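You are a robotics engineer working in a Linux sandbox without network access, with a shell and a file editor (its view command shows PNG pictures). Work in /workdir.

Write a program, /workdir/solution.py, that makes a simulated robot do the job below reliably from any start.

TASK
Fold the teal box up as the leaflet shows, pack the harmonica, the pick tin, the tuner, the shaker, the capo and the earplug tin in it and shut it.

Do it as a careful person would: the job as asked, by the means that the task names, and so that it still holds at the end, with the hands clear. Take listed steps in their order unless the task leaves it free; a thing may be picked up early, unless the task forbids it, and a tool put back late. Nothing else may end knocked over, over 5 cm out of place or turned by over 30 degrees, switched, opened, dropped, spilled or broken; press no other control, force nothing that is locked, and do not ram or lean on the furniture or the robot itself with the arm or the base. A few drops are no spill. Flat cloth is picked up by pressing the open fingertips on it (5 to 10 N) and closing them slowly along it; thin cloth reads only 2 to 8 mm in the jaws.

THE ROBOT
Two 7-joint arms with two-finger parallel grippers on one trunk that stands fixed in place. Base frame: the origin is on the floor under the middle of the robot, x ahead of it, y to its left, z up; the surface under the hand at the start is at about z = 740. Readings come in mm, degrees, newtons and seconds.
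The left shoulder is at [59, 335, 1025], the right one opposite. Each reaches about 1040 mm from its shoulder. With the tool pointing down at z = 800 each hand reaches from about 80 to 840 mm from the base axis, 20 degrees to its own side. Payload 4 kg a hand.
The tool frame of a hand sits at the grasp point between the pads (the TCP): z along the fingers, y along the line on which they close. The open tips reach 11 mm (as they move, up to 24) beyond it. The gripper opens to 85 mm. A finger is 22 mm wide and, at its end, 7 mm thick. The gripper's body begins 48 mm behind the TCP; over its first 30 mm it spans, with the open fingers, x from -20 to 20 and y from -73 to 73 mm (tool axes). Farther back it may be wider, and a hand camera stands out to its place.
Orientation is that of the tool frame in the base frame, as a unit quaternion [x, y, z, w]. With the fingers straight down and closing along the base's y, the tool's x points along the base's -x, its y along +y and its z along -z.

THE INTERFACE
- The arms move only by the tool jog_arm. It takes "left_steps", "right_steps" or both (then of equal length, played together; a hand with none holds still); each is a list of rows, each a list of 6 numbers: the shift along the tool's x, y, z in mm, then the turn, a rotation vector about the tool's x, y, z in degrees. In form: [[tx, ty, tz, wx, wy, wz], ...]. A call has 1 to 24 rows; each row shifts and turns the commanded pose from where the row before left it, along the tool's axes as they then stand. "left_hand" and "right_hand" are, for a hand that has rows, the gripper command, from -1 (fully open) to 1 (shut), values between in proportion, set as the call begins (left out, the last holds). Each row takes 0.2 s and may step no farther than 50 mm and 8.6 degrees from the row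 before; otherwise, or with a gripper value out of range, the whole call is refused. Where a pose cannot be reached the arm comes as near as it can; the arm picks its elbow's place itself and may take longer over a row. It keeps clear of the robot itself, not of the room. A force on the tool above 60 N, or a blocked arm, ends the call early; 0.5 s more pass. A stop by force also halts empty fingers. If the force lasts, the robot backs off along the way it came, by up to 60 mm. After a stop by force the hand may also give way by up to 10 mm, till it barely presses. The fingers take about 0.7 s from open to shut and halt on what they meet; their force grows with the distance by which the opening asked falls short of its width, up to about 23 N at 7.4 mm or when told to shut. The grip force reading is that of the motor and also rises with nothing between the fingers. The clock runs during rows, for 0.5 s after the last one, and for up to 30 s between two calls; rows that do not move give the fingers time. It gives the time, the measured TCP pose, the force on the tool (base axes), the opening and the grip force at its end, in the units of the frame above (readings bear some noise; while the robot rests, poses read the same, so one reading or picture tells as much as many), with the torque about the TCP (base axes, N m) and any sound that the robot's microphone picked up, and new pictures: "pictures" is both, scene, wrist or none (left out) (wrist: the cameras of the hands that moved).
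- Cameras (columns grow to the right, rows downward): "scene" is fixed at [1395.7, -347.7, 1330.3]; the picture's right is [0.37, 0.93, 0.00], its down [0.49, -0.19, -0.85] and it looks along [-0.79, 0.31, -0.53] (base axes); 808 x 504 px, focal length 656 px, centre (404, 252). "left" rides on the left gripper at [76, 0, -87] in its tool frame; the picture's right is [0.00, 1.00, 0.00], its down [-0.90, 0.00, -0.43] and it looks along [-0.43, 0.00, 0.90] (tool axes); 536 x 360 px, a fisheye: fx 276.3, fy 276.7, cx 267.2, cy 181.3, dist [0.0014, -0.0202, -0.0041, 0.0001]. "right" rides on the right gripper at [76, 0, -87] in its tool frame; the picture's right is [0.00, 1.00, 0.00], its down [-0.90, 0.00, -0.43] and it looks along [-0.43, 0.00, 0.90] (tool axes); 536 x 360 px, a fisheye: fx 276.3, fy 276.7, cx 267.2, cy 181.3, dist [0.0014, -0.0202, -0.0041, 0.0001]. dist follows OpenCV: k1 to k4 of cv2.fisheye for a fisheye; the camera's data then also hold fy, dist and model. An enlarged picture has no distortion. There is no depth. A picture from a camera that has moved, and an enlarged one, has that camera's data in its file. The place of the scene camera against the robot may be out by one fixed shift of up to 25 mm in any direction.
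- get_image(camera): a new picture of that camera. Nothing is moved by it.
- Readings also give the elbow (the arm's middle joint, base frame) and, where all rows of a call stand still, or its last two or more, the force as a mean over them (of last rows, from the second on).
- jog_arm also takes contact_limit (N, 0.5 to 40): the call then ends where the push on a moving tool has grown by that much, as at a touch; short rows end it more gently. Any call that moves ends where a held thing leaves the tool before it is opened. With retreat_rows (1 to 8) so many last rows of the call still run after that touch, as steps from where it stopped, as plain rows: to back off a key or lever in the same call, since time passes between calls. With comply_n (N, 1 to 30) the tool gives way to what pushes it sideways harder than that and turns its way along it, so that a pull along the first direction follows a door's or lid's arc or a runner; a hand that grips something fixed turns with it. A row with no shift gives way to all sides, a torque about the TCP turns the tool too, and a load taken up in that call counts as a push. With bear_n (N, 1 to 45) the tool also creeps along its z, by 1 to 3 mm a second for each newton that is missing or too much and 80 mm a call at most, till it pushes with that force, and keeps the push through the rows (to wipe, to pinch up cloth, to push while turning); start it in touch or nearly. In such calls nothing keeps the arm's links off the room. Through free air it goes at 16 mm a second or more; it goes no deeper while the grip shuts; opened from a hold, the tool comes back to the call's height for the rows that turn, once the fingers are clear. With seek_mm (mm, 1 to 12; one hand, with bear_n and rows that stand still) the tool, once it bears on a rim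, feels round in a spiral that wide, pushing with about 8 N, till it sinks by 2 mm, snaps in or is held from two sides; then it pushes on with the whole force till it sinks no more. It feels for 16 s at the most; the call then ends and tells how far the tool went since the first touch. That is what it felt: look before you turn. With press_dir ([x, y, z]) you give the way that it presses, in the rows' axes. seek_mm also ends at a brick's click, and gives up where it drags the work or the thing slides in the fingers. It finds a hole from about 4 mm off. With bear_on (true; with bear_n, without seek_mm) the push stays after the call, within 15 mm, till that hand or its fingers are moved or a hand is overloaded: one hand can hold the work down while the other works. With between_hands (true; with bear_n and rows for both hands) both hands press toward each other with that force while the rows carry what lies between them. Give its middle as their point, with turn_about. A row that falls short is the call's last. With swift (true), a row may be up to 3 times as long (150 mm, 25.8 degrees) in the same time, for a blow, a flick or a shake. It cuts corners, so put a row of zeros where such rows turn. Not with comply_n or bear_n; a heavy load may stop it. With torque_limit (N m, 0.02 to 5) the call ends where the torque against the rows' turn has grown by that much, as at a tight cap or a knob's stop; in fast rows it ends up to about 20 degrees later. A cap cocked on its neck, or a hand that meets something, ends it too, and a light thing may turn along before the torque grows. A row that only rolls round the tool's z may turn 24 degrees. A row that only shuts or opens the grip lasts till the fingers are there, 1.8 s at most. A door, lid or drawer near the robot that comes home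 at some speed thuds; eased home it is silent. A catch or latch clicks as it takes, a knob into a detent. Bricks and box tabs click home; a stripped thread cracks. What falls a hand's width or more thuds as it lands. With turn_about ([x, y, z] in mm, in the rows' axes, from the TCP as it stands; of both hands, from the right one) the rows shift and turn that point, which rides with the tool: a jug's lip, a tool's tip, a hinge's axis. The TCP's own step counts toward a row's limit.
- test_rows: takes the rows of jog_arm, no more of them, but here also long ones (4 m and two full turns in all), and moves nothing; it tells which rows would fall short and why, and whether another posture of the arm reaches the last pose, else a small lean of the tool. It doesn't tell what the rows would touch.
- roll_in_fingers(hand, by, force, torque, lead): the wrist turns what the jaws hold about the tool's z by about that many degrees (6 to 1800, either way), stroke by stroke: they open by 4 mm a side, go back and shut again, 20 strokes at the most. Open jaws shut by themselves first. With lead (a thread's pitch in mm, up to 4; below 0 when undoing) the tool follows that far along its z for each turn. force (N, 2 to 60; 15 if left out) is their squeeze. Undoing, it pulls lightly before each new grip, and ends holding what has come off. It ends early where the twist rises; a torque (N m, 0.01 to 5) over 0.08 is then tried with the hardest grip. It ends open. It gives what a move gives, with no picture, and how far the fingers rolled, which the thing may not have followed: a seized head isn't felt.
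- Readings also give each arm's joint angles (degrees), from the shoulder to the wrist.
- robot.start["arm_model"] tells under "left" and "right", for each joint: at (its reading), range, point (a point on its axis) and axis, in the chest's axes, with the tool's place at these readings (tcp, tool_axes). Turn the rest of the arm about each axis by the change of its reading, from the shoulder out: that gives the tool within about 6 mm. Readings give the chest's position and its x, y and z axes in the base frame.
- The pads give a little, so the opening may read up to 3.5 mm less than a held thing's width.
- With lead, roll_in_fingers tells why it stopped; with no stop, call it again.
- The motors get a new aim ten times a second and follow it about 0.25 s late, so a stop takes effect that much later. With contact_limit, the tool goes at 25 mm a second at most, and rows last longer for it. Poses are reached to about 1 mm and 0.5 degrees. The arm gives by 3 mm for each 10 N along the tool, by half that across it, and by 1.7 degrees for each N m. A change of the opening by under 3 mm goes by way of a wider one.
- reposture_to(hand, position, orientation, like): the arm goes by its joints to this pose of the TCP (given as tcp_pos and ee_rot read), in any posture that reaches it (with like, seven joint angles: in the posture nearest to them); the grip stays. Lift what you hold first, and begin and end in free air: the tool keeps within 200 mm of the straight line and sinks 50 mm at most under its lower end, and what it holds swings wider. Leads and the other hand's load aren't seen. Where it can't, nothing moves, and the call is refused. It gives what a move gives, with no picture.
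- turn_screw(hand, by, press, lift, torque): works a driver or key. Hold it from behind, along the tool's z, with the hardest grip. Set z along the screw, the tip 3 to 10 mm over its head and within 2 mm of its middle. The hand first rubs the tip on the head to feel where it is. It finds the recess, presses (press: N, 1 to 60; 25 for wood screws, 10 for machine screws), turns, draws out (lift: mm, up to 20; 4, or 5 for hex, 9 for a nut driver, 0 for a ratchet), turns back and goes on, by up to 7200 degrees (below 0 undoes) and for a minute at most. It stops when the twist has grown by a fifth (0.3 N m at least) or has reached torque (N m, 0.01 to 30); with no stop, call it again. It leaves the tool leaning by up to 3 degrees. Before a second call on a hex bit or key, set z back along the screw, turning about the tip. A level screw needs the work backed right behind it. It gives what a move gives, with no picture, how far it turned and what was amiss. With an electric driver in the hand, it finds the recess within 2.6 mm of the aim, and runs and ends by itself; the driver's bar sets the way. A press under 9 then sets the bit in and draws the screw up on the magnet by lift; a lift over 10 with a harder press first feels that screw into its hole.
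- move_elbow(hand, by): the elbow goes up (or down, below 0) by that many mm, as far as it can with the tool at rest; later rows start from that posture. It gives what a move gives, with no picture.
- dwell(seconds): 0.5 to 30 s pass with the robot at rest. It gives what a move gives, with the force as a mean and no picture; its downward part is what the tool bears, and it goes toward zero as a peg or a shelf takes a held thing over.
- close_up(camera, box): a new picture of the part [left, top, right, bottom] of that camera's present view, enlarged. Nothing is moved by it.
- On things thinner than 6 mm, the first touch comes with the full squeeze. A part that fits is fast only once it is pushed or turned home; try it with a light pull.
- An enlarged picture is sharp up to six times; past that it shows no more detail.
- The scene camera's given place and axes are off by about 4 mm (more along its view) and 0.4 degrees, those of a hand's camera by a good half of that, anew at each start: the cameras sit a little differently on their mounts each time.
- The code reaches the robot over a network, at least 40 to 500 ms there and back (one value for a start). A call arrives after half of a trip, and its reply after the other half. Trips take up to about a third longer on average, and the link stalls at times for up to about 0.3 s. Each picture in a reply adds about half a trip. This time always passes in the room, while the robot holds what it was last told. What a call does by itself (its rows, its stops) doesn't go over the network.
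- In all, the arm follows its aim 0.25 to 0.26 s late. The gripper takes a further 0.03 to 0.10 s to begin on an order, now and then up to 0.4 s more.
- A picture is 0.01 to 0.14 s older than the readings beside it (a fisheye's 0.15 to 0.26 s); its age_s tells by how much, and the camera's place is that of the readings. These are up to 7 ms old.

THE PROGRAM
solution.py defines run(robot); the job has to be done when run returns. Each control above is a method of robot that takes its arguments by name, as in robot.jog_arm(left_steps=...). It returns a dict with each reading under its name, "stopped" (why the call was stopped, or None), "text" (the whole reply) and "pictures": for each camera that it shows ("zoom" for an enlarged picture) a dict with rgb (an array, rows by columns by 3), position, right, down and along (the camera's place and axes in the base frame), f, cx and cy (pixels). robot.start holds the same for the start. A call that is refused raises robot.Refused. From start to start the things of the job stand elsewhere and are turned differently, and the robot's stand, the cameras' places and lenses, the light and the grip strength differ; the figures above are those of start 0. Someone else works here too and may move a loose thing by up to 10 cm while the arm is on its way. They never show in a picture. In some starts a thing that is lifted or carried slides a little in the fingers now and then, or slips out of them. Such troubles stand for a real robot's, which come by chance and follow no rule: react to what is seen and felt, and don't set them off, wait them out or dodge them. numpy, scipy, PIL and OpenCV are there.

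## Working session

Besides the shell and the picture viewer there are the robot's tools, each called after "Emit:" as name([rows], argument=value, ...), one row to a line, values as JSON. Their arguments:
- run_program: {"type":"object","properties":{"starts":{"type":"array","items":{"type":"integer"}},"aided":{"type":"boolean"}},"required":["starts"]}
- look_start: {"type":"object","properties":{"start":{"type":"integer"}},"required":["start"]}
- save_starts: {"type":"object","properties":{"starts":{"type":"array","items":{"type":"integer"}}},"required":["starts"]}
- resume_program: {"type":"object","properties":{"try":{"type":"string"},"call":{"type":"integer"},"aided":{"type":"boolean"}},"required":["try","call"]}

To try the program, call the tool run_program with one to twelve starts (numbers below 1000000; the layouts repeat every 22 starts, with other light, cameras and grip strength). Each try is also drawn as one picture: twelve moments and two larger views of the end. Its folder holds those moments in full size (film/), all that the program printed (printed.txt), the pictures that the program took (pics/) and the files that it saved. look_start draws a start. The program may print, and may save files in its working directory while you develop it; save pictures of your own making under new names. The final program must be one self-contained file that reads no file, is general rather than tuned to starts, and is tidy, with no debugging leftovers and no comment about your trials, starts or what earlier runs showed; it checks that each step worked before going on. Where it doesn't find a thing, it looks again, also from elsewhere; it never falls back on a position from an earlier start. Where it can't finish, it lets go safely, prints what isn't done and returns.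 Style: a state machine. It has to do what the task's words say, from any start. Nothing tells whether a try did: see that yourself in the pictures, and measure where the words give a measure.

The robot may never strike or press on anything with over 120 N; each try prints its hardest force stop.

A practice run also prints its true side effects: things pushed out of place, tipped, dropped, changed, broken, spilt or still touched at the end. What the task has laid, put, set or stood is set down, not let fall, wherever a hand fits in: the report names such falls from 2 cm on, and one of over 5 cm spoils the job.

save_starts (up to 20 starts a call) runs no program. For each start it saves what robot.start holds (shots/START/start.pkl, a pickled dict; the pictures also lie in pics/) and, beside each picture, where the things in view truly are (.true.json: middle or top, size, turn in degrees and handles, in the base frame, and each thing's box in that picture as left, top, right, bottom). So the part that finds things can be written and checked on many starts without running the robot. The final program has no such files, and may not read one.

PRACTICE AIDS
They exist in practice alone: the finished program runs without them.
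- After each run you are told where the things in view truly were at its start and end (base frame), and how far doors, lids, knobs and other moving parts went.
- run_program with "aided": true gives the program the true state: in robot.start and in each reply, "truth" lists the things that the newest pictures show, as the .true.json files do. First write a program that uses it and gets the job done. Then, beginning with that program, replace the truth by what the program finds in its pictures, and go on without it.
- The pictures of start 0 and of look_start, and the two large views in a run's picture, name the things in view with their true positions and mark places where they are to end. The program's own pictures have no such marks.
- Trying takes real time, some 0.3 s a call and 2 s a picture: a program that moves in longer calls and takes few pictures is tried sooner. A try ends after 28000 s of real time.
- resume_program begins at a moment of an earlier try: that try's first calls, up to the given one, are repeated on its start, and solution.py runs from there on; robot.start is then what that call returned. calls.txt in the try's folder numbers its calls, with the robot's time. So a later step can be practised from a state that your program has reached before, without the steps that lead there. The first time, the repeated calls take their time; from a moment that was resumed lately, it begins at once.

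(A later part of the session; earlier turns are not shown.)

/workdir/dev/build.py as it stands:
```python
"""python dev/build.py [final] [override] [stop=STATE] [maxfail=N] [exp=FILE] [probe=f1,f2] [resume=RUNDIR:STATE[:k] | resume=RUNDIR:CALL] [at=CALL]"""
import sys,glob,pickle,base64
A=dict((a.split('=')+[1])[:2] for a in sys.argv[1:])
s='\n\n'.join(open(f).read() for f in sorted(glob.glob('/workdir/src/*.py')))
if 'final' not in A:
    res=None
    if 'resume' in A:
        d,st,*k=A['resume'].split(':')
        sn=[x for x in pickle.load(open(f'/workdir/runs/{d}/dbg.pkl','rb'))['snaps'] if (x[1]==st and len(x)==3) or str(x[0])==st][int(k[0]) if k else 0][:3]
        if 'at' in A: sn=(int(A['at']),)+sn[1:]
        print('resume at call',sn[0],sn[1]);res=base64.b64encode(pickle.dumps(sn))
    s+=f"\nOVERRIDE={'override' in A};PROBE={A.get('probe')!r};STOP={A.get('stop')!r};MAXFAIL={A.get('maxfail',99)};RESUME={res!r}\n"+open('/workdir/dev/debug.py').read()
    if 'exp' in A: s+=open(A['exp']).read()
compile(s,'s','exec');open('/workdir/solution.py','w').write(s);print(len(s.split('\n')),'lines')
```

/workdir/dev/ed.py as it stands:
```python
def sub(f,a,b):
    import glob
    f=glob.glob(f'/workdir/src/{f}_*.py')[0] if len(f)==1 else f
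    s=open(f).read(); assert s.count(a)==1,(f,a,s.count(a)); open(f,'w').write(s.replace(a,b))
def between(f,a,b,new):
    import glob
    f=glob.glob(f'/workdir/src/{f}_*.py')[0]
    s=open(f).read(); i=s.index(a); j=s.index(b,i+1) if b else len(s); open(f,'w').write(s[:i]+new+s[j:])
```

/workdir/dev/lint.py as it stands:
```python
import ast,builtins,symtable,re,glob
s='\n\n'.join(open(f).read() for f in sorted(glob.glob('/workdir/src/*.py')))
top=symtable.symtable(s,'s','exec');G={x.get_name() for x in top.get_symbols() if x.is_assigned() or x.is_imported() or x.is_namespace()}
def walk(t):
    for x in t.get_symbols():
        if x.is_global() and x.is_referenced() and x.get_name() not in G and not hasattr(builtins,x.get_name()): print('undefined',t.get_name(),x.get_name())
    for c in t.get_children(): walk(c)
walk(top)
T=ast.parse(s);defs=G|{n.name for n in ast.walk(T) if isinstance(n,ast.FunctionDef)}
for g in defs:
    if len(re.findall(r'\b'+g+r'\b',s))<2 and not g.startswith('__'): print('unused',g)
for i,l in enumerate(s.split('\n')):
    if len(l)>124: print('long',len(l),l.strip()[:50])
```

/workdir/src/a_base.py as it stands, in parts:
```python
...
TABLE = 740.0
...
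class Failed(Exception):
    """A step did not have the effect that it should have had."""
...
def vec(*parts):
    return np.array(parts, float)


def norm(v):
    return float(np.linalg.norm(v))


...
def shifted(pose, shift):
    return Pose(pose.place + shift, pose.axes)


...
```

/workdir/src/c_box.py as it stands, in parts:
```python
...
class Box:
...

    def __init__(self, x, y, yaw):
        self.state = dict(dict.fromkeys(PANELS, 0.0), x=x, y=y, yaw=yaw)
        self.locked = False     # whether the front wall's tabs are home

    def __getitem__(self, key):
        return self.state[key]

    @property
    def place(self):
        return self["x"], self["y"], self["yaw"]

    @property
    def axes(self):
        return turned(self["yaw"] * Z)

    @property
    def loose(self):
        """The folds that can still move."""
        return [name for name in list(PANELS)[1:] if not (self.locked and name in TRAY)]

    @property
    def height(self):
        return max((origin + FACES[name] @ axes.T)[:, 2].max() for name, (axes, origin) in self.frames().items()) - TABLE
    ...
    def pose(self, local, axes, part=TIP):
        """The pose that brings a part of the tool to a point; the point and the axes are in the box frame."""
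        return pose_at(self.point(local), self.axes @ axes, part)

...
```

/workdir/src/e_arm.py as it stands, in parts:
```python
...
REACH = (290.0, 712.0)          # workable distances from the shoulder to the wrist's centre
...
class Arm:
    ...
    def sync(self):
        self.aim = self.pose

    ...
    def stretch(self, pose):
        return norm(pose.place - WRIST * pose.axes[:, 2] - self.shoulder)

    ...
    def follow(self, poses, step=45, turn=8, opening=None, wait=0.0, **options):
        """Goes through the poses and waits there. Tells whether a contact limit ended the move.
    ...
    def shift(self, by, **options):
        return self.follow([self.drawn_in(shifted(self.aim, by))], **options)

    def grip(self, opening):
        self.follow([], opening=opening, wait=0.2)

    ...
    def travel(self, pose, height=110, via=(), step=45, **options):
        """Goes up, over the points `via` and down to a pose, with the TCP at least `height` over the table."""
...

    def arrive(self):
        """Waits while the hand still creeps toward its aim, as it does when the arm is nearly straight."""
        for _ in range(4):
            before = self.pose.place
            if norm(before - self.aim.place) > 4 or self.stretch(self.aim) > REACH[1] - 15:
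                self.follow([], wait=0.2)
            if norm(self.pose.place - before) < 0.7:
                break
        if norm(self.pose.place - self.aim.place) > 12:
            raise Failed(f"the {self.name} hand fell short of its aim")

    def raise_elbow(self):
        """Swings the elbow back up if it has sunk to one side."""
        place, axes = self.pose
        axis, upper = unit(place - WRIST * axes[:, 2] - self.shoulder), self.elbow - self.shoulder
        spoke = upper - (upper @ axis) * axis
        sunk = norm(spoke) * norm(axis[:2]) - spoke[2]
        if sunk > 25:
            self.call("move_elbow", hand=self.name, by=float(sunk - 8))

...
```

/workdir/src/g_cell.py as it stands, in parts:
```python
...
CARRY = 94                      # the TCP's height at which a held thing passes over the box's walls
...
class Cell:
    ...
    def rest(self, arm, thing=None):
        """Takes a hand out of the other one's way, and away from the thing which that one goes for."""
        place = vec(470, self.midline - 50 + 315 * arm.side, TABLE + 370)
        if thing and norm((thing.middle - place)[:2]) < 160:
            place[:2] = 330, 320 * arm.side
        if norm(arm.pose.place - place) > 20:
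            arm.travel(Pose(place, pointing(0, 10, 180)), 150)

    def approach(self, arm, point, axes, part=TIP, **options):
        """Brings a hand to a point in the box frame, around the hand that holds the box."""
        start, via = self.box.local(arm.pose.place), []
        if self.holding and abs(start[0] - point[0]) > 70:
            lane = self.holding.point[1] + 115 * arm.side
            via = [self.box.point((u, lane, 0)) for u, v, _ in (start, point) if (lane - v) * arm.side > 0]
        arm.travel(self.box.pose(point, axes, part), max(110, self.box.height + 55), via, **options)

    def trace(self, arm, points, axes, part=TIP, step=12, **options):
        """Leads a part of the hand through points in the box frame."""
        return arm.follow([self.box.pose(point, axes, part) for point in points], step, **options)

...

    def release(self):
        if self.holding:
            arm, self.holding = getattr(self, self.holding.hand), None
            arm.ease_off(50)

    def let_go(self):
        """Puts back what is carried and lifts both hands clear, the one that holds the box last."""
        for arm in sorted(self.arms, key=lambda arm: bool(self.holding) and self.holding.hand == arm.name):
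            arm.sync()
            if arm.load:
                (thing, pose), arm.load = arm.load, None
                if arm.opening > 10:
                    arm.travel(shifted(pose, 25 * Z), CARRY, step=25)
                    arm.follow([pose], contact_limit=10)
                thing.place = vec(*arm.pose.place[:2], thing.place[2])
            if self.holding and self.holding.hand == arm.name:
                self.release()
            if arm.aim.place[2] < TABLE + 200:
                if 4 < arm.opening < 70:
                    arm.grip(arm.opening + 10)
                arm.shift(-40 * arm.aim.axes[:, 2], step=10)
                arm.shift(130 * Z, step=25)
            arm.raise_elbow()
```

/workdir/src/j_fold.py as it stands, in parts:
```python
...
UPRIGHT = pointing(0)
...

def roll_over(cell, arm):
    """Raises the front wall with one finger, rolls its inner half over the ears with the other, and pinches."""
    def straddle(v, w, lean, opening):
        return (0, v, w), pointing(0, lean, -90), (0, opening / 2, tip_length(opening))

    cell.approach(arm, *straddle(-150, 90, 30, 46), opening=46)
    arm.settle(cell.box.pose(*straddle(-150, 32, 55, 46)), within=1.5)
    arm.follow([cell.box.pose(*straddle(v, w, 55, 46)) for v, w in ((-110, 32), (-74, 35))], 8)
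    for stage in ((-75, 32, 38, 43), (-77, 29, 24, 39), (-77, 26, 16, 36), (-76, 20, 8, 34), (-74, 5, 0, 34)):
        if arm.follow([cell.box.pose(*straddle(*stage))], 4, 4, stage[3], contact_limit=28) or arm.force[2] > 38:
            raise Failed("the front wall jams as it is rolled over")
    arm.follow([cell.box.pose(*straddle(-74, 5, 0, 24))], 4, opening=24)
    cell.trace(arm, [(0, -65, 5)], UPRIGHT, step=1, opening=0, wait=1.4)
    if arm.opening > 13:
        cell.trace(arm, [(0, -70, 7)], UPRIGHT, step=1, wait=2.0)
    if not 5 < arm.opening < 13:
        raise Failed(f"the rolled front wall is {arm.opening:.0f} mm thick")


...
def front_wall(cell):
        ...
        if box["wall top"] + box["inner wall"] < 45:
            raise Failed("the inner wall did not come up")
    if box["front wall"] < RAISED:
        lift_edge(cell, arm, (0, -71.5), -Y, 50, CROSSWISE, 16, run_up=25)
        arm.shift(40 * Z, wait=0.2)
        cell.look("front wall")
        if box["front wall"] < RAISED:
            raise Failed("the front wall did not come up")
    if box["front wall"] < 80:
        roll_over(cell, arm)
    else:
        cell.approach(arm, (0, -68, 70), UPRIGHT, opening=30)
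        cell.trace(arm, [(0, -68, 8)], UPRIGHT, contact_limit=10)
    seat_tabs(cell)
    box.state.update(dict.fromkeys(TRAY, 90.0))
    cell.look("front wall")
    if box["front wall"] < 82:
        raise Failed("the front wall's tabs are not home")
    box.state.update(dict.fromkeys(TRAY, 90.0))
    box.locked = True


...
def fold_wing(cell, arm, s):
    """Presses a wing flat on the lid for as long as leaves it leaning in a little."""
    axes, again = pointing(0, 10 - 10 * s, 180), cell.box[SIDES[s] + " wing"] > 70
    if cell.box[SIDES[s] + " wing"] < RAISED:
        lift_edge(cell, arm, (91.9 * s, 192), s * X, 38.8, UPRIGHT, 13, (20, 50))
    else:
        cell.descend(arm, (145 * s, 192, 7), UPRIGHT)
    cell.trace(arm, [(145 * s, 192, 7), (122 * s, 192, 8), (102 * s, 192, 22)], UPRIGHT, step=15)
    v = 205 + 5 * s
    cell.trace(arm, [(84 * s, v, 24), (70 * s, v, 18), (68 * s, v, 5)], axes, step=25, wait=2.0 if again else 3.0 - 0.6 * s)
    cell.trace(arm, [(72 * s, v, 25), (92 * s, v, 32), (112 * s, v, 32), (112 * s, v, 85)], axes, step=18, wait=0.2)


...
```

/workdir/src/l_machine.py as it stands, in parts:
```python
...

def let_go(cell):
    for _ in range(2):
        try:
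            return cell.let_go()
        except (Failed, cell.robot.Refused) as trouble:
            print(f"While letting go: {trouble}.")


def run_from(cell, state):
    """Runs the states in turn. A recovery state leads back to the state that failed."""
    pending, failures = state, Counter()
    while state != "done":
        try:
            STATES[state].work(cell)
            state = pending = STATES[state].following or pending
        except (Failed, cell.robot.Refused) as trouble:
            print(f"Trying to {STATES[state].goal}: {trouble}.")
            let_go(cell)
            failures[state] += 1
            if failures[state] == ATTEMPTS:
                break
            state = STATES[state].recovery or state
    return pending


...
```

```bash
cd /workdir/dev; python - <<'E'
from ed import *
between('e','    def arrive(self):','    def raise_elbow','''    def arrive(self):
        """Lets the hand come to rest, which takes longer when the arm is nearly straight."""
        if self.stretch(self.aim) > REACH[1] - 25 or norm(self.pose.place - self.aim.place) > 5:
            self.follow([], wait=1.0)
        if norm(self.pose.place - self.aim.place) > 12:
            raise Failed(f"the {self.name} hand fell short of its aim")

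''')
sub('j','''    if box["front wall"] < 80:
        roll_over(cell, arm)
    else:
        cell.approach(arm, (0, -68, 70), UPRIGHT, opening=30)
        cell.trace(arm, [(0, -68, 8)], UPRIGHT, contact_limit=10)
''','''    roll_over(cell, arm)
''')
sub('j','''(112 * s, v, 32), (112 * s, v, 85)], axes, step=18, wait=0.2)
''','''(112 * s, v, 32), (114 * s, v, 46)], axes, step=18)
    cell.trace(arm, [(120 * s, v, 85)], UPRIGHT, wait=0.2)
''')
between('g','    def let_go(self):',None,'''    def let_go(self, arm):
        """Puts back what a hand carries and lifts it clear."""
        arm.sync()
        if arm.load:
            (thing, pose), arm.load = arm.load, None
            if arm.opening > 10:
                arm.travel(shifted(pose, 25 * Z), CARRY, step=25)
                arm.follow([pose], contact_limit=10)
            thing.place = vec(*arm.pose.place[:2], thing.place[2])
        if arm is self.holder:
            self.release()
        if arm.aim.place[2] < TABLE + 200:
            if 4 < arm.opening < 70:
                arm.grip(arm.opening + 10)
            arm.shift(-40 * arm.aim.axes[:, 2], step=10)
            arm.raise_elbow()
            arm.shift(130 * Z, step=25)
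        arm.raise_elbow()
''')
sub('g','''    def release(self):
        if self.holding:
            arm, self.holding = getattr(self, self.holding.hand), None
''','''    @property
    def holder(self):
        return self.holding and getattr(self, self.holding.hand)

    def release(self):
        if self.holding:
            arm, self.holding = self.holder, None
''')
between('l','def let_go(cell):','def run_from','''def let_go(cell):
    """Takes both hands clear, the one that holds the box last."""
    for arm in sorted(cell.arms, key=lambda arm: arm is cell.holder):
        for _ in range(2):
            try:
                cell.let_go(arm)
                break
            except (Failed, cell.robot.Refused) as trouble:
                print(f"While letting go: {trouble}.")


''')
E
cd ..; cat src/b_view.py src/c_box.py src/d_things.py
```

```text
# ---------------------------------------------------------------- pictures

def corners_of(*ranges):
    return np.array(list(itertools.product(*ranges)), float)


def hand_blocks(opening):
    """Blocks, in tool axes, that enclose a hand: the fingers, their links, the body and the camera."""
    half, tip = opening / 2, tip_length(opening)
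    blocks = []
    for s in (1, -1):
        blocks.append(corners_of((-13, 13), (s * (half - 2), s * (half + 12)), (tip + 2, tip - 45)))
        blocks.append(np.vstack([corners_of((-20, 20), (s * (half - 2), s * (half + 30)), [tip - 38]),
                                 corners_of((-20, 20), (0, s * 76), [-62])]))
    return blocks + [corners_of((-55, 48), (-48, 48), (-80, -330)), corners_of((0, 100), (-50, 50), (-82, -172))]


class View:
    """A picture with its camera. `mount` is the camera's offset (shift, turn) from its given place."""

    def __init__(self, picture, mount, blocks):
        self.picture, self.mount = picture, mount
        self.position = vec(*picture["position"])
        self.axes = np.array([picture[key] for key in ("right", "down", "along")], float)
        rgb = picture["rgb"].astype(np.float32)
        grey = rgb[(np.ptp(rgb, axis=2) < 0.25 * rgb.max(2)) & (rgb.max(2) > 50)]
        if len(grey) > 2000:
            rgb /= np.median(grey / grey.mean(1, keepdims=True), 0)
        self.rgb = rgb
        self.teal = (rgb[..., 1:].min(2) - rgb[..., 0]) / (rgb.max(2) + rgb[..., 0] + 12)
        self.clear = self.unhidden(blocks)
        self.cache = {}

    def unhidden(self, blocks):
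        """1 where the picture shows the room, 0 where it shows the robot or lies outside the lens."""
        hidden = cv2.erode((self.picture["rgb"].max(2) < 3).astype(np.uint8), np.ones((5, 5)))
        hidden = cv2.dilate(hidden, np.ones((13, 13)))
        for block in blocks:
            points = np.vstack([k * block[:, None] + (1 - k) * block for k in (0.25, 0.5)]).reshape(-1, 3)
            points = points[(points - self.position) @ self.axes[2] > 10]
            if len(points) > 2:
                cv2.fillConvexPoly(hidden, cv2.convexHull(self.project(points).clip(-9e3, 9e3).astype(np.int32)), 1)
        hidden[:2] = hidden[-2:] = hidden[:, :2] = hidden[:, -2:] = 1
        return 1 - hidden.astype(np.float32)

    def project(self, points):
        p = self.picture
        local = ((points - self.position) @ self.axes.T - self.mount[:3]) @ turned(self.mount[3:])
        if p.get("model") == "fisheye":
            radius = np.hypot(local[..., 0], local[..., 1]) + 1e-9
            angle = np.arctan2(radius, local[..., 2])
            scale = angle * np.polyval([*p["dist"][::-1], 1], angle ** 2) / radius
        else:
            scale = 1 / np.maximum(local[..., 2], 1)
        return local[..., :2] * scale[..., None] * (p["f"], p.get("fy", p["f"])) + (p["cx"] - 0.5, p["cy"] - 0.5)

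    def scale_at(self, points):
        """Pixels per mm."""
        return self.picture["f"] / np.linalg.norm(points - self.position, axis=-1)

    @staticmethod
    def sample(image, pixels):
        rows = pixels.reshape(-1, pixels.shape[-2], 2).astype(np.float32)
        return cv2.remap(image, rows, None, cv2.INTER_LINEAR).reshape(pixels.shape[:-1] + image.shape[2:])

    def contrast(self, blur=0.0):
        """Brightness and two colour differences, on a scale that does not depend on the light."""
        if blur not in self.cache:
            mix = np.array([[1 / 3, 1 / 3, 1 / 3], [1, -1, 0], [0.5, 0.5, -1]], np.float32)
            image = np.log(self.rgb + 12) @ mix.T
            self.cache[blur] = cv2.GaussianBlur(image, (0, 0), blur) if blur else image
        return self.cache[blur]

    def coloured(self, paint):
        """1 where the picture has the hue and the saturation of `paint`."""
        if paint not in self.cache:
            hue, saturation, value = cv2.split(cv2.cvtColor(cv2.GaussianBlur(self.rgb, (0, 0), 0.6), cv2.COLOR_RGB2HSV))
            fits = (abs(wrap(hue - paint.hue)) < paint.spread) & (value > 18)
            self.cache[paint] = (fits & (saturation > paint.palest) & (saturation <= paint.deepest)).astype(np.float32)
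        return self.cache[paint]


CELL = 2.5
MAP = np.stack([*np.meshgrid(np.arange(120, 1150, CELL), np.arange(-750, 700, CELL), indexing="ij")], -1)


def map_points(height):
    return np.dstack([MAP, np.full(MAP.shape[:2], TABLE + height)])


def on_map(chart, points):
    return ndimage.map_coordinates(chart, ((points - MAP[0, 0]) / CELL).T, order=0)


def from_above(views, feature, height):
    """The mean of a feature over the views, on the map of a level plane; also, where any view sees it."""
    total = seen = 0
    for view in views:
        pixels = view.project(map_points(height))
        clear = view.sample(view.clear, pixels)
        total, seen = total + clear * view.sample(feature(view), pixels), seen + clear
    return total / np.maximum(seen, 1), seen > 0.5
# ---------------------------------------------------------------- the box

CARD = 3.0
Panel = namedtuple("Panel", "parent hinge outward outline cut")


def cut_out_panels():
    """The flat blank. `cut` lists the outline's edges that are cut, the others being creases."""
    def across(parent, half, cut):
        cut = sorted({*cut, *(2 * len(half) - 2 - i for i in cut)})
        return Panel(parent, vec(0, half[0][1], 0), np.sign(half[0][1]) * Y, mirrored(half), cut)

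    panels = {
        "floor": across(None, [(96.5, -71.5), (96.5, 71.5)], []),
        "front wall": across("floor", [(96.8, -71.5), (96.8, -118.7)], [0]),
        "wall top": across("front wall", [(93.5, -118.7), (93.5, -125.2)], []),
        "inner wall": across("wall top", [(93, -125.2), (91, -170), (70, -170), (69, -173), (37, -173), (36, -170)],
                             [0, 1, 3, 5]),
        "back wall": across("floor", [(96.4, 71.5), (96.4, 118.6)], [0]),
        "lid": across("back wall", [(91.9, 118.6), (91.9, 251.6)], []),
        "flap": across("lid", [(86.8, 251.6), (75.2, 290.3)], [0, 1]),
    }
    for s, name in SIDES.items():
        for part, parent, hinge, outward, outline, cut in (
            ("side", "floor", (96.5, 0), s * X, [(96.5, -68.2), (143.4, -68.2), (143.4, 68.2), (96.5, 68.2)], [1]),
            ("front ear", name + " side", (0, -68.2), -Y,
             [(141.4, -68.2), (141.4, -109), (131.5, -127.7), (100.5, -127.7), (100.5, -68.2)], [0, 1, 2, 3]),
            ("back ear", name + " side", (0, 68.2), Y,
             [(141.4, 68.2), (141.4, 104), (131.5, 122.5), (100, 122.5), (100, 68.2)], [0, 1, 2, 3]),
            ("wing", "lid", (91.9, 0), s * X,
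             [(91.9, 124.5), (103, 129), (120, 147), (130.7, 167.5), (130.7, 229.5), (91.9, 245.5)], [0, 1, 2, 3, 4]),
        ):
            panels[f"{name} {part}"] = Panel(parent, vec(s * hinge[0], hinge[1], 0), outward,
                                             np.array(outline) * (s, 1), cut)
    return panels


def edge_samples(panel):
    """Points along a panel's cut edges, each with the direction of the edge and the way out of the panel."""
    outline = np.c_[panel.outline, np.full(len(panel.outline), CARD / 2)]
    sense = np.sign(cv2.contourArea(panel.outline.astype(np.float32), oriented=True))
    samples = []
    for i in panel.cut:
        start, run = outline[i], outline[i + 1] - outline[i]
        count = max(2, int(norm(run) / 5))
        samples += [(start + (k + 0.5) / count * run, unit(run), sense * np.cross(unit(run), Z)) for k in range(count)]
    return np.array(samples).reshape(-1, 3, 3)


def face_points(panel):
    """A panel's outline in steps that are short enough for a fisheye picture."""
    outline = np.c_[panel.outline, np.full(len(panel.outline), CARD / 2)]
    return np.linspace(outline, np.roll(outline, -1, 0), 6, endpoint=False, axis=1).reshape(-1, 3)


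def beyond(name):
    """A panel and all that hang on it."""
    return [name] + [part for child, panel in PANELS.items() if panel.parent == name for part in beyond(child)]


SIDES = {-1: "near", 1: "far"}
PANELS = cut_out_panels()
TRAY = beyond("front wall") + [f"{name} {part}" for name in SIDES.values() for part in ("side", "front ear")]
FACES = {name: face_points(panel) for name, panel in PANELS.items()}
EDGES = {name: edge_samples(panel) for name, panel in PANELS.items()}
EDGE_OWNER = np.concatenate([[name] * len(samples) for name, samples in EDGES.items()])
FLAT_OUTLINE = cv2.convexHull(np.vstack([p.outline for p in PANELS.values()]).astype(np.float32))[:, 0].astype(float)
TEAL = 0.11


class Box:
    """Where the box lies (x, y, yaw) and how far each panel is folded."""

    def __init__(self, x, y, yaw):
        self.state = dict(dict.fromkeys(PANELS, 0.0), x=x, y=y, yaw=yaw)
        self.locked = False     # whether the front wall's tabs are home

    def __getitem__(self, key):
        return self.state[key]

    @property
    def place(self):
        return self["x"], self["y"], self["yaw"]

    @property
    def axes(self):
        return turned(self["yaw"] * Z)

    @property
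    def loose(self):
        """The folds that can still move."""
        return [name for name in list(PANELS)[1:] if not (self.locked and name in TRAY)]

    @property
    def height(self):
        return max((origin + FACES[name] @ axes.T)[:, 2].max() for name, (axes, origin) in self.frames().items()) - TABLE

    @property
    def lid_slope(self):
        """0 with the lid flat on the table, 180 with the box shut."""
        return self["back wall"] + self["lid"]

    def point(self, local):
        return vec(self["x"], self["y"], TABLE) + np.asarray(local, float) @ self.axes.T

    def local(self, point):
        return (point - vec(self["x"], self["y"], TABLE)) @ self.axes

    def pose(self, local, axes, part=TIP):
        """The pose that brings a part of the tool to a point; the point and the axes are in the box frame."""
        return pose_at(self.point(local), self.axes @ axes, part)

    def frames(self):
        """For each panel, the turn and shift that take it from the flat blank to where it is."""
        frames = {"floor": (self.axes, self.point((0, 0, 0)))}
        for name, panel in PANELS.items():
            if panel.parent:
                axes, origin = frames[panel.parent]
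                fold, hinge = turned(np.cross(panel.outward, Z) * self[name]), panel.hinge + CARD / 2 * Z
                frames[name] = (axes @ fold, origin + axes @ (hinge - fold @ hinge))
        return frames

    def edges(self):
        """Middle, direction, way out and face normal of every edge sample."""
        parts = []
        for name, (axes, origin) in self.frames().items():
            samples = np.concatenate([EDGES[name], np.tile(Z, (len(EDGES[name]), 1, 1))], 1) @ axes.T
            samples[:, 0] += origin
            parts.append(samples)
        return np.concatenate(parts).transpose(1, 0, 2)

    def outlines(self, margin=0, above=0):
        """From above and grown by a margin, the outlines of the panels that reach above a height."""
        faces = [self.local(origin + FACES[name] @ axes.T) for name, (axes, origin) in self.frames().items()]
        spans = [(face[:, :2].min(0) - margin, face[:, :2].max(0) + margin) for face in faces if face[:, 2].max() > above]
        return [laid(rectangle(*(high - low + 1)) + (low + high) / 2, *self.place) for low, high in spans]

    def hides(self, points, eye):
        """Which of the points lie behind a panel."""
        hidden = np.zeros(len(points), bool)
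        for name, (axes, origin) in self.frames().items():
            start, rays = (points - origin) @ axes - CARD / 2 * Z, (eye - points) @ axes
            rays /= np.linalg.norm(rays, axis=1, keepdims=True)
            distance = -start[:, 2] / (rays[:, 2] + 1e-9)
            hit, outline = (start + distance[:, None] * rays)[:, :2], PANELS[name].outline
            hidden |= (distance > 3) & (hit > outline.min(0) - 1).all(1) & (hit < outline.max(0) + 1).all(1)
        return hidden

    def rims(self, view, edges):
        """Where the teal faces end in a view: points, their pixels and the outward normals there."""
        middle, along, outward, normal = edges
        face = normal * np.sign(((view.position - middle) * normal).sum(1, keepdims=True))
        points = middle + CARD / 2 * face
        pixels = view.project(points)
        across = (view.project(points + along) - pixels)[:, ::-1] * (1, -1)
        across *= np.sign((across * (view.project(points + outward - 0.2 * face) - pixels)).sum(1, keepdims=True))
        return points, pixels, across / (np.linalg.norm(across, axis=1, keepdims=True) + 1e-9)

    def find_rims(self, view, edges, span):
        """Looks for the end of the teal within `span` mm of each edge sample."""
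        points, pixels, across = self.rims(view, edges)
        limit = span * view.scale_at(points) + 1
        steps = np.arange(-np.ceil(limit.max()) - 2, np.ceil(limit.max()) + 2.1, 0.5)
        line = pixels[:, None] + steps[:, None] * across[:, None]
        profile, clear = view.sample(view.teal, line), view.sample(view.clear, line)
        inside, outside, steps = profile[:, :-6], profile[:, 6:], steps[3:-3]
        drop = profile[:, 2:-4] - profile[:, 4:-2]
        fits = (inside > TEAL) & (outside < 0.6 * inside) & (abs(steps) < limit[:, None]) & (clear[:, 6:] > 0.99)
        best = np.argmax(drop * fits / (1 + (steps / limit[:, None]) ** 2), 1).clip(2, len(steps) - 3)
        rows, near = np.arange(len(points)), best[:, None] + np.arange(-2, 3)
        weight = drop[rows[:, None], near].clip(1e-6) ** 2
        offset = (weight * steps[near]).sum(1) / weight.sum(1)
        visible = ~self.hides(points, view.position) & (view.sample(view.clear, pixels) > 0.99)
        return fits[rows, best] & visible, visible, pixels + offset[:, None] * across, across

    def fit(self, views, folds=(), spans=(8, 4, 2), calibrate=False, chosen=slice(None)):
        """Fits the place, the given folds and, if asked, the cameras' mounts to the chosen edges in the views.

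        Gives the share of the visible edges that were found.
        """
        unknowns = [(self.state, key, spread) for key, spread in (("x", 5), ("y", 5), ("yaw", 3))]
        unknowns += [(self.state, name, 6) for name in folds]
        if calibrate:
            for mount in {id(view.mount): view.mount for view in views}.values():
                unknowns += [(mount, i, 4 if i < 3 else 0.4) for i in range(6)]
        spreads = vec(*(spread for _, _, spread in unknowns))
        change = np.zeros(len(unknowns))
        for span in spans:
            edges = self.edges()[:, chosen]
            found = [self.find_rims(view, edges, span) for view in views]
            lifts = [self.rims(view, edges)[0] - edges[0] for view in views]

            def misses():
                middle = self.edges()[0, chosen]
                return np.concatenate([((target - view.project(middle + lift)) * across).sum(1)[good]
                                       for view, lift, (good, _, target, across) in zip(views, lifts, found)])
< truncated lines 299-315 >
..., views, chosen, shifts=np.zeros((1, 3)), slack=0.8):
        """For each shift of the box, how strongly the views speak for the chosen edges; below 0, against."""
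        edges, total = self.edges()[:, chosen], 0.0
        for view in views:
            points, _, across = self.rims(view, edges)
            pixels = view.project(points + shifts[:, None])
            across = across * np.maximum(1.3, slack * view.scale_at(points))[:, None]
            inside, outside = view.sample(view.teal, pixels - across), view.sample(view.teal, pixels + across)
            plain = (inside > TEAL) * ((inside - outside) / (0.6 * inside.clip(TEAL))).clip(0, 1)
            rays = (view.position - points) / np.linalg.norm(view.position - points, axis=1, keepdims=True)
            facing = (abs((rays * edges[3]).sum(1)) / 0.2).clip(0, 1) ** 2
            weight = facing * ~self.hides(points, view.position)    # seen edge-on, a crease looks like a cut edge
            total = total + ((plain - 0.25) * view.sample(view.clear, pixels)) @ weight
        return total

    def cover(self, view):
        """The teal area that the box's silhouette covers in a view, less the other area, in square mm."""
        silhouette = np.zeros(view.clear.shape, np.uint8)
        for name, (axes, origin) in self.frames().items():
            cv2.fillPoly(silhouette, [np.rint(view.project(origin + FACES[name] @ axes.T)).astype(np.int32)], 1)
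        inside = silhouette > 0
        return view.clear[inside] @ np.sign(view.teal[inside] - TEAL) / view.scale_at(self.point((0, 0, 0))) ** 2

    def search(self, views, chosen, reach, swing):
        """Moves the box, by `reach` and `swing` at most, to about where the chosen edges show."""
        steps = np.arange(-reach, reach + 1, 6)
        shifts, yaws, scores = corners_of(steps, steps, [0]), self["yaw"] + np.arange(-swing, swing + 1, 2.5), []
        for yaw in yaws:
            self.state["yaw"] = yaw
            scores.append(self.evidence(views, chosen, shifts, 6) - 0.05 * np.linalg.norm(shifts, axis=1))
        i, j = np.unravel_index(np.argmax(scores), np.shape(scores))
        self.state.update(x=self["x"] + shifts[j, 0], y=self["y"] + shifts[j, 1], yaw=yaws[i])

    def measure(self, views, name):
        """Sets a fold to the angle that the views speak for most."""
        by_outline = not name.endswith(("side", "ear", "back wall"))
        chosen, expected = np.isin(EDGE_OWNER, beyond(name) if by_outline else [name]), self[name]

        def score(angle):
            self.state[name] = angle
            if name == "wall top":
                self.state["inner wall"] = np.interp(angle, (0, 60, 90), (0, 43, 90))
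            area = sum(map(self.cover, views)) if by_outline else 0
            return self.evidence(views, chosen)[0] + area / 100 - 0.01 * abs(angle - expected)

        score(max(np.arange(-30 * name.endswith("ear"), 106, 1.0 if name == "lid" else 1.5), key=score))

    def track(self, views, changed, reach):
        """Follows the box in new views; the folds `changed` may have moved far. Tells whether it was found."""
        known = dict(self.state)
        steady = ~np.isin(EDGE_OWNER, [part for name in changed for part in beyond(name)])
        steady |= steady.sum() < 40
        for far in (reach, 120):
            self.search(views, steady, far, 2.5 * (far // 6))
            self.fit(views, chosen=steady)
            for name in changed:
                if name != "inner wall":        # it is measured with the wall top
                    self.measure(views, name)
            if self.fit(views, [name for name in self.loose if abs(self[name]) > 3], (6, 3, 2)) > 0.4:
                return True
            self.state = dict(known)
        return False


def find_blank(views):
    """Matches the flat blank's shape to the teal on the table. Gives the box, or None."""
    teal, seen = from_above(views, lambda view: (view.teal > TEAL).astype(np.float32), CARD)
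    evidence = np.pad(((2 * teal - 1) * seen)[::2, ::2].astype(np.float32), 66)
    best = (0.0, None)
    for yaw in range(-180, 180, 3):
        shape = np.zeros((133, 133), np.float32)
        for panel in PANELS.values():
            cv2.fillPoly(shape, [np.rint(laid(panel.outline, 0, 0, yaw)[:, ::-1] / (2 * CELL) + 66).astype(np.int32)], 1)
        pattern = 2 * shape - cv2.dilate(shape, np.ones((7, 7)))
        match = cv2.matchTemplate(evidence, pattern, cv2.TM_CCORR) / abs(pattern).sum()
        i, j = np.unravel_index(match.argmax(), match.shape)
        if match[i, j] > best[0]:
            best = (match[i, j], Box(*MAP[2 * i, 2 * j], float(yaw)))
    return best[1] if best[0] > 0.5 else None
# ---------------------------------------------------------------- the things and the table

Paint = namedtuple("Paint", "hue spread palest deepest")
Kind = namedtuple("Kind", "size corner paint")
KINDS = {
    "harmonica": Kind((100, 27, 20), 4, Paint(18, 20, 0.2, 0.7)),
    "pick tin": Kind((56, 34, 17), 4, Paint(2, 12, 0.5, 1)),
    "tuner": Kind((48, 38, 22), 1, Paint(49, 9, 0.6, 1)),
    "shaker": Kind((60, 32, 21), 7, Paint(30, 10, 0.3, 0.78)),
    "capo": Kind((74, 30, 19), 1, Paint(122, 28, 0.22, 1)),
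    "earplug tin": Kind((39, 39, 19), 1, Paint(222, 16, 0.22, 1)),
}


class Thing:
    """A thing to pack. `size` is its length, width and height as it lies, `foot` its height over the table."""

    def __init__(self, name, place, size=None, foot=0.0):
        self.name, self.kind, self.foot = name, KINDS[name], foot
        self.place, self.size = vec(*place), size or self.kind.size
        self.score = 0.0

    @property
    def round(self):
        return self.size[0] == self.size[1]

    @property
    def seen(self):
        return self.score > 0.43

    @property
    def middle(self):
        return vec(*self.place[:2], TABLE + self.foot + self.size[2] / 2)

    @property
    def on_side(self):
        return self.size != self.kind.size

    @property
    def rolled(self):
        """Its size after a quarter turn about its long axis."""
        return self.size[0], self.size[2], self.size[1]

    def outline(self, place=None):
        shape = circle(self.size[0]) if self.round else rectangle(*self.size[:2])
        return laid(shape, *(self.place if place is None else place))

    def hull(self, yaw):
        """Points that span the thing's body, from its middle."""
        size = vec(*self.kind.size)
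        if size[0] == size[1]:
            points = np.vstack([np.insert(circle(size[0]), 2, end * size[2] / 2, axis=1) for end in (-1, 1)])
        else:
            cuts = [(0, 0, 5), (5, 1, 0)] if self.name == "harmonica" else 0.6 * self.kind.corner * (1 - np.eye(3))
            points = np.vstack([corners_of(*[(-1, 1)] * 3) * (size / 2 - cut) for cut in cuts])
        return points @ (turned(yaw * Z) @ turned(90 * self.on_side * X)).T

    def rim(self, view, yaw, count=48):
        """Points around the thing's silhouette in a view, from its middle, and the outward normals there."""
        hull = self.hull(yaw)
        pixels = view.project(self.middle + hull)
        order = cv2.convexHull(pixels.astype(np.float32), returnPoints=False)[:, 0]
        following = np.roll(order, -1)
        runs = pixels[following] - pixels[order]
        lengths = np.linalg.norm(runs, axis=1) + 1e-9
        along = (np.arange(count) + 0.5) / count * lengths.sum()
        edge = np.searchsorted(lengths.cumsum(), along)
        left = ((lengths.cumsum()[edge] - along) / lengths[edge])[:, None]
        normals = (runs[:, ::-1] * (1, -1) / lengths[:, None])[edge]
        return left * hull[order[edge]] + (1 - left) * hull[following[edge]], normals

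    def comb_shows(self, view, shifts, yaw):
        """How plainly the harmonica's brown comb shows as a stripe: at one end or, on its side, along its top."""
        if self.on_side:
            probes = [corners_of((-9, 0, 9), range(-46, 47, 4), [13.5])[:, [1, 0, 2]]]
        else:
            probes = [corners_of([end * 38, end * 48, end * 58], (-9, -3, 3, 9), [5]) for end in (-1, 1)]
        pixels = view.project(self.middle + shifts[:, None, None] + probes @ turned(yaw * Z).T)
        before, comb, after = np.split(view.sample(view.contrast(0.6), pixels)[..., 1], 3, axis=-1)
        plain = ((comb - np.maximum(before, after).clip(0)) / 0.12).clip(0, 1) * (comb < 0.8)
        return plain.mean(-1).max(-1, keepdims=True)

    def match(self, views, shifts, yaw, slack):
        """How well edges and colour fit the silhouette, within `slack` mm, for each shift of the thing."""
        total, count = 0.0, 6.0
        for view in views:
            points, normals = self.rim(view, yaw)
            pixels = view.project(self.middle + shifts[:, None] + points)
            scale = view.scale_at(self.middle)
            narrow, wide = normals * max(0.8, slack * scale), normals * max(1.3, (slack + 1) * scale)
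            step = np.linalg.norm(view.sample(view.contrast(0.6), pixels + narrow)
                                  - view.sample(view.contrast(0.6), pixels - narrow), axis=-1)
            painted = view.coloured(self.kind.paint)
            colour = view.sample(painted, pixels - wide) - view.sample(painted, pixels + wide)
            if self.name == "harmonica":
                colour = self.comb_shows(view, shifts, yaw)
            card = view.sample(view.teal, pixels - 2 * wide) > TEAL
            card = card * (1 - view.sample(painted, pixels - 2 * wide))
            clear = view.sample(view.clear, pixels)
            total = total + (clear * (0.65 * step ** 2 / (step ** 2 + 0.02) + 0.35 * colour - 0.6 * card)).sum(1)
            count = count + (0.9 * clear + 0.1 * (clear.max() > 0)).sum(1)
        return total / count

    def fit(self, views, reach, swing=90.0):
        """Moves the thing, by `reach` and `swing` at most, to where the views show it."""
        pitch, turn = min(4.0, reach / 2), min(9.0, swing / 2)
        while pitch > 0.3:
            steps = np.arange(-reach, reach + 0.01, pitch)
            shifts = corners_of(steps, steps, [0])
            yaws = self.place[2] + (vec(0) if self.round else np.arange(-swing, swing + 0.01, turn))
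            scores = np.array([self.match(views, shifts, yaw, 0.7 * pitch) for yaw in yaws])
            i, j = np.unravel_index(scores.argmax(), scores.shape)
            self.place, self.score = vec(*(self.place[:2] + shifts[j, :2]), wrap(yaws[i], 180)), float(scores[i, j])
            reach, swing, pitch, turn = 1.5 * pitch, 1.5 * turn, pitch / 2, turn / 2
        return self


def edginess(view):
    """1 at sharp edges away from the card and from anything brightly painted."""
    step = np.linalg.norm(cv2.morphologyEx(view.contrast(0.6), cv2.MORPH_GRADIENT, np.ones((3, 3))), axis=2)
    painted = (view.teal > TEAL) + sum(view.coloured(KINDS[name].paint) for name in ("pick tin", "tuner", "capo"))
    return (step > 0.25) * (cv2.blur(painted, (7, 7)) < 0.06).astype(np.float32)


def find_thing(name, views, allowed, box, last=None):
    """Looks for a thing where it was last and wherever the map `allowed` is set. Gives it, or None."""
    kind = KINDS[name]
    colour, _ = from_above(views, lambda view: view.coloured(kind.paint), kind.size[2] / 2)
    if name == "harmonica":
        edges, _ = from_above(views, edginess, kind.size[2] / 2)
        heat = ndimage.gaussian_filter(edges * (0.3 + colour) * allowed, 24 / CELL)
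    else:
        heat = ndimage.gaussian_filter(colour * allowed, 12 / CELL)
    peaks = np.argwhere((heat == ndimage.maximum_filter(heat, 11)) & (heat > max(0.01, 0.4 * heat.max())))
    peaks = sorted(map(tuple, peaks), key=lambda peak: -heat[peak])[:3]
    spots, fits = [MAP[peak] for peak in peaks] + ([last.place[:2]] if last else []), []
    for spot, size in itertools.product(spots, (last.size, last.rolled) if last else [kind.size]):
        thing = Thing(name, (*spot, 0), size)
        unblocked = [view for view in views if not box.hides(thing.middle[None], view.position)[0]]
        thing.fit(unblocked or views, 4 * (size[0] // 12))
        if thing.seen and on_map(allowed, np.linspace(thing.place[:2], thing.outline(), 8, endpoint=False)).all():
            fits.append(thing)
    return max(fits, key=lambda thing: thing.score - 0.03 * thing.on_side, default=None)


class Table:
    """The free part of the table around the blank, bounded by the table's edges and the leaflet's foot."""

    def __init__(self, views, box):
        self.origin = vec(box["x"], box["y"])
        self.borders = []
        votes = [self.edge_votes(view) for view in views]
        found, seen = (sum(vote[i] for vote in votes) for i in (0, 1))
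        strength = found / (seen + 150)
        strength = np.where(np.sum([vote[0] > 15 for vote in votes], 0) > 1, strength, 0)
        peaks = np.argwhere((strength > 0.13) & (strength == ndimage.maximum_filter(strength, 9, mode="wrap")))
        for angle, ring in sorted(peaks.tolist(), key=lambda peak: peak[1]):
            normal, rival = vec(*cos_sin(angle)), strength[abs(wrap(np.arange(360) - angle)) < 45].max()
            if (ring * CELL > 70 and strength[angle, ring] > 0.65 * rival
                    and all(normal @ other < 0.7 for other, _ in self.borders)):
                self.borders.append((normal, ring * CELL))

    def edge_votes(self, view):
        """For each line (direction, distance from the blank): how much of it is an edge, and how much is seen."""
        points = map_points(0)
        pixels = view.project(points)
        card = cv2.dilate((view.teal > TEAL).astype(np.float32), np.ones((7, 7)))
        usable = (view.sample(view.clear * (1 - card), pixels) > 0.99) & (view.scale_at(points) > 0.3)
        usable = ndimage.binary_erosion(usable, iterations=3) & (np.linalg.norm(MAP - self.origin, axis=2) < 560)
        image = view.sample(view.contrast(), pixels)
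        dx, dy = (ndimage.gaussian_filter(image, (1.3, 1.3, 0), order)[usable] for order in ((1, 0, 0), (0, 1, 0)))
        xx, yy, xy = (dx * dx).sum(1), (dy * dy).sum(1), (dx * dy).sum(1)
        facing = np.degrees(np.arctan2(2 * xy, xx - yy)) / 2
        power = np.hypot(xx - yy, 2 * xy)
        weight = power / (power + 0.025 ** 2)
        spots = MAP[usable] - self.origin
        found, seen = np.zeros((2, 360, 226))
        for angle in range(360):
            along = abs(wrap(facing - angle, 180)) < 10
            for tally, chosen, weights in ((found, spots[along], weight[along]), (seen, spots[::13], None)):
                rings = np.rint(chosen @ cos_sin(angle) / CELL).clip(0).astype(int)
                tally[angle] = np.bincount(rings, weights, 226)
        return ndimage.uniform_filter1d(found, 3), 13 * ndimage.uniform_filter1d(seen, 9)

    def margin(self, points):
        """How far inside the borders the points (x, y) lie."""
        return np.min([distance - (points - self.origin) @ normal for normal, distance in self.borders], 0)
```

```bash
cd /workdir
python dev/build.py final; python dev/lint.py
```

```text
1890 lines
```

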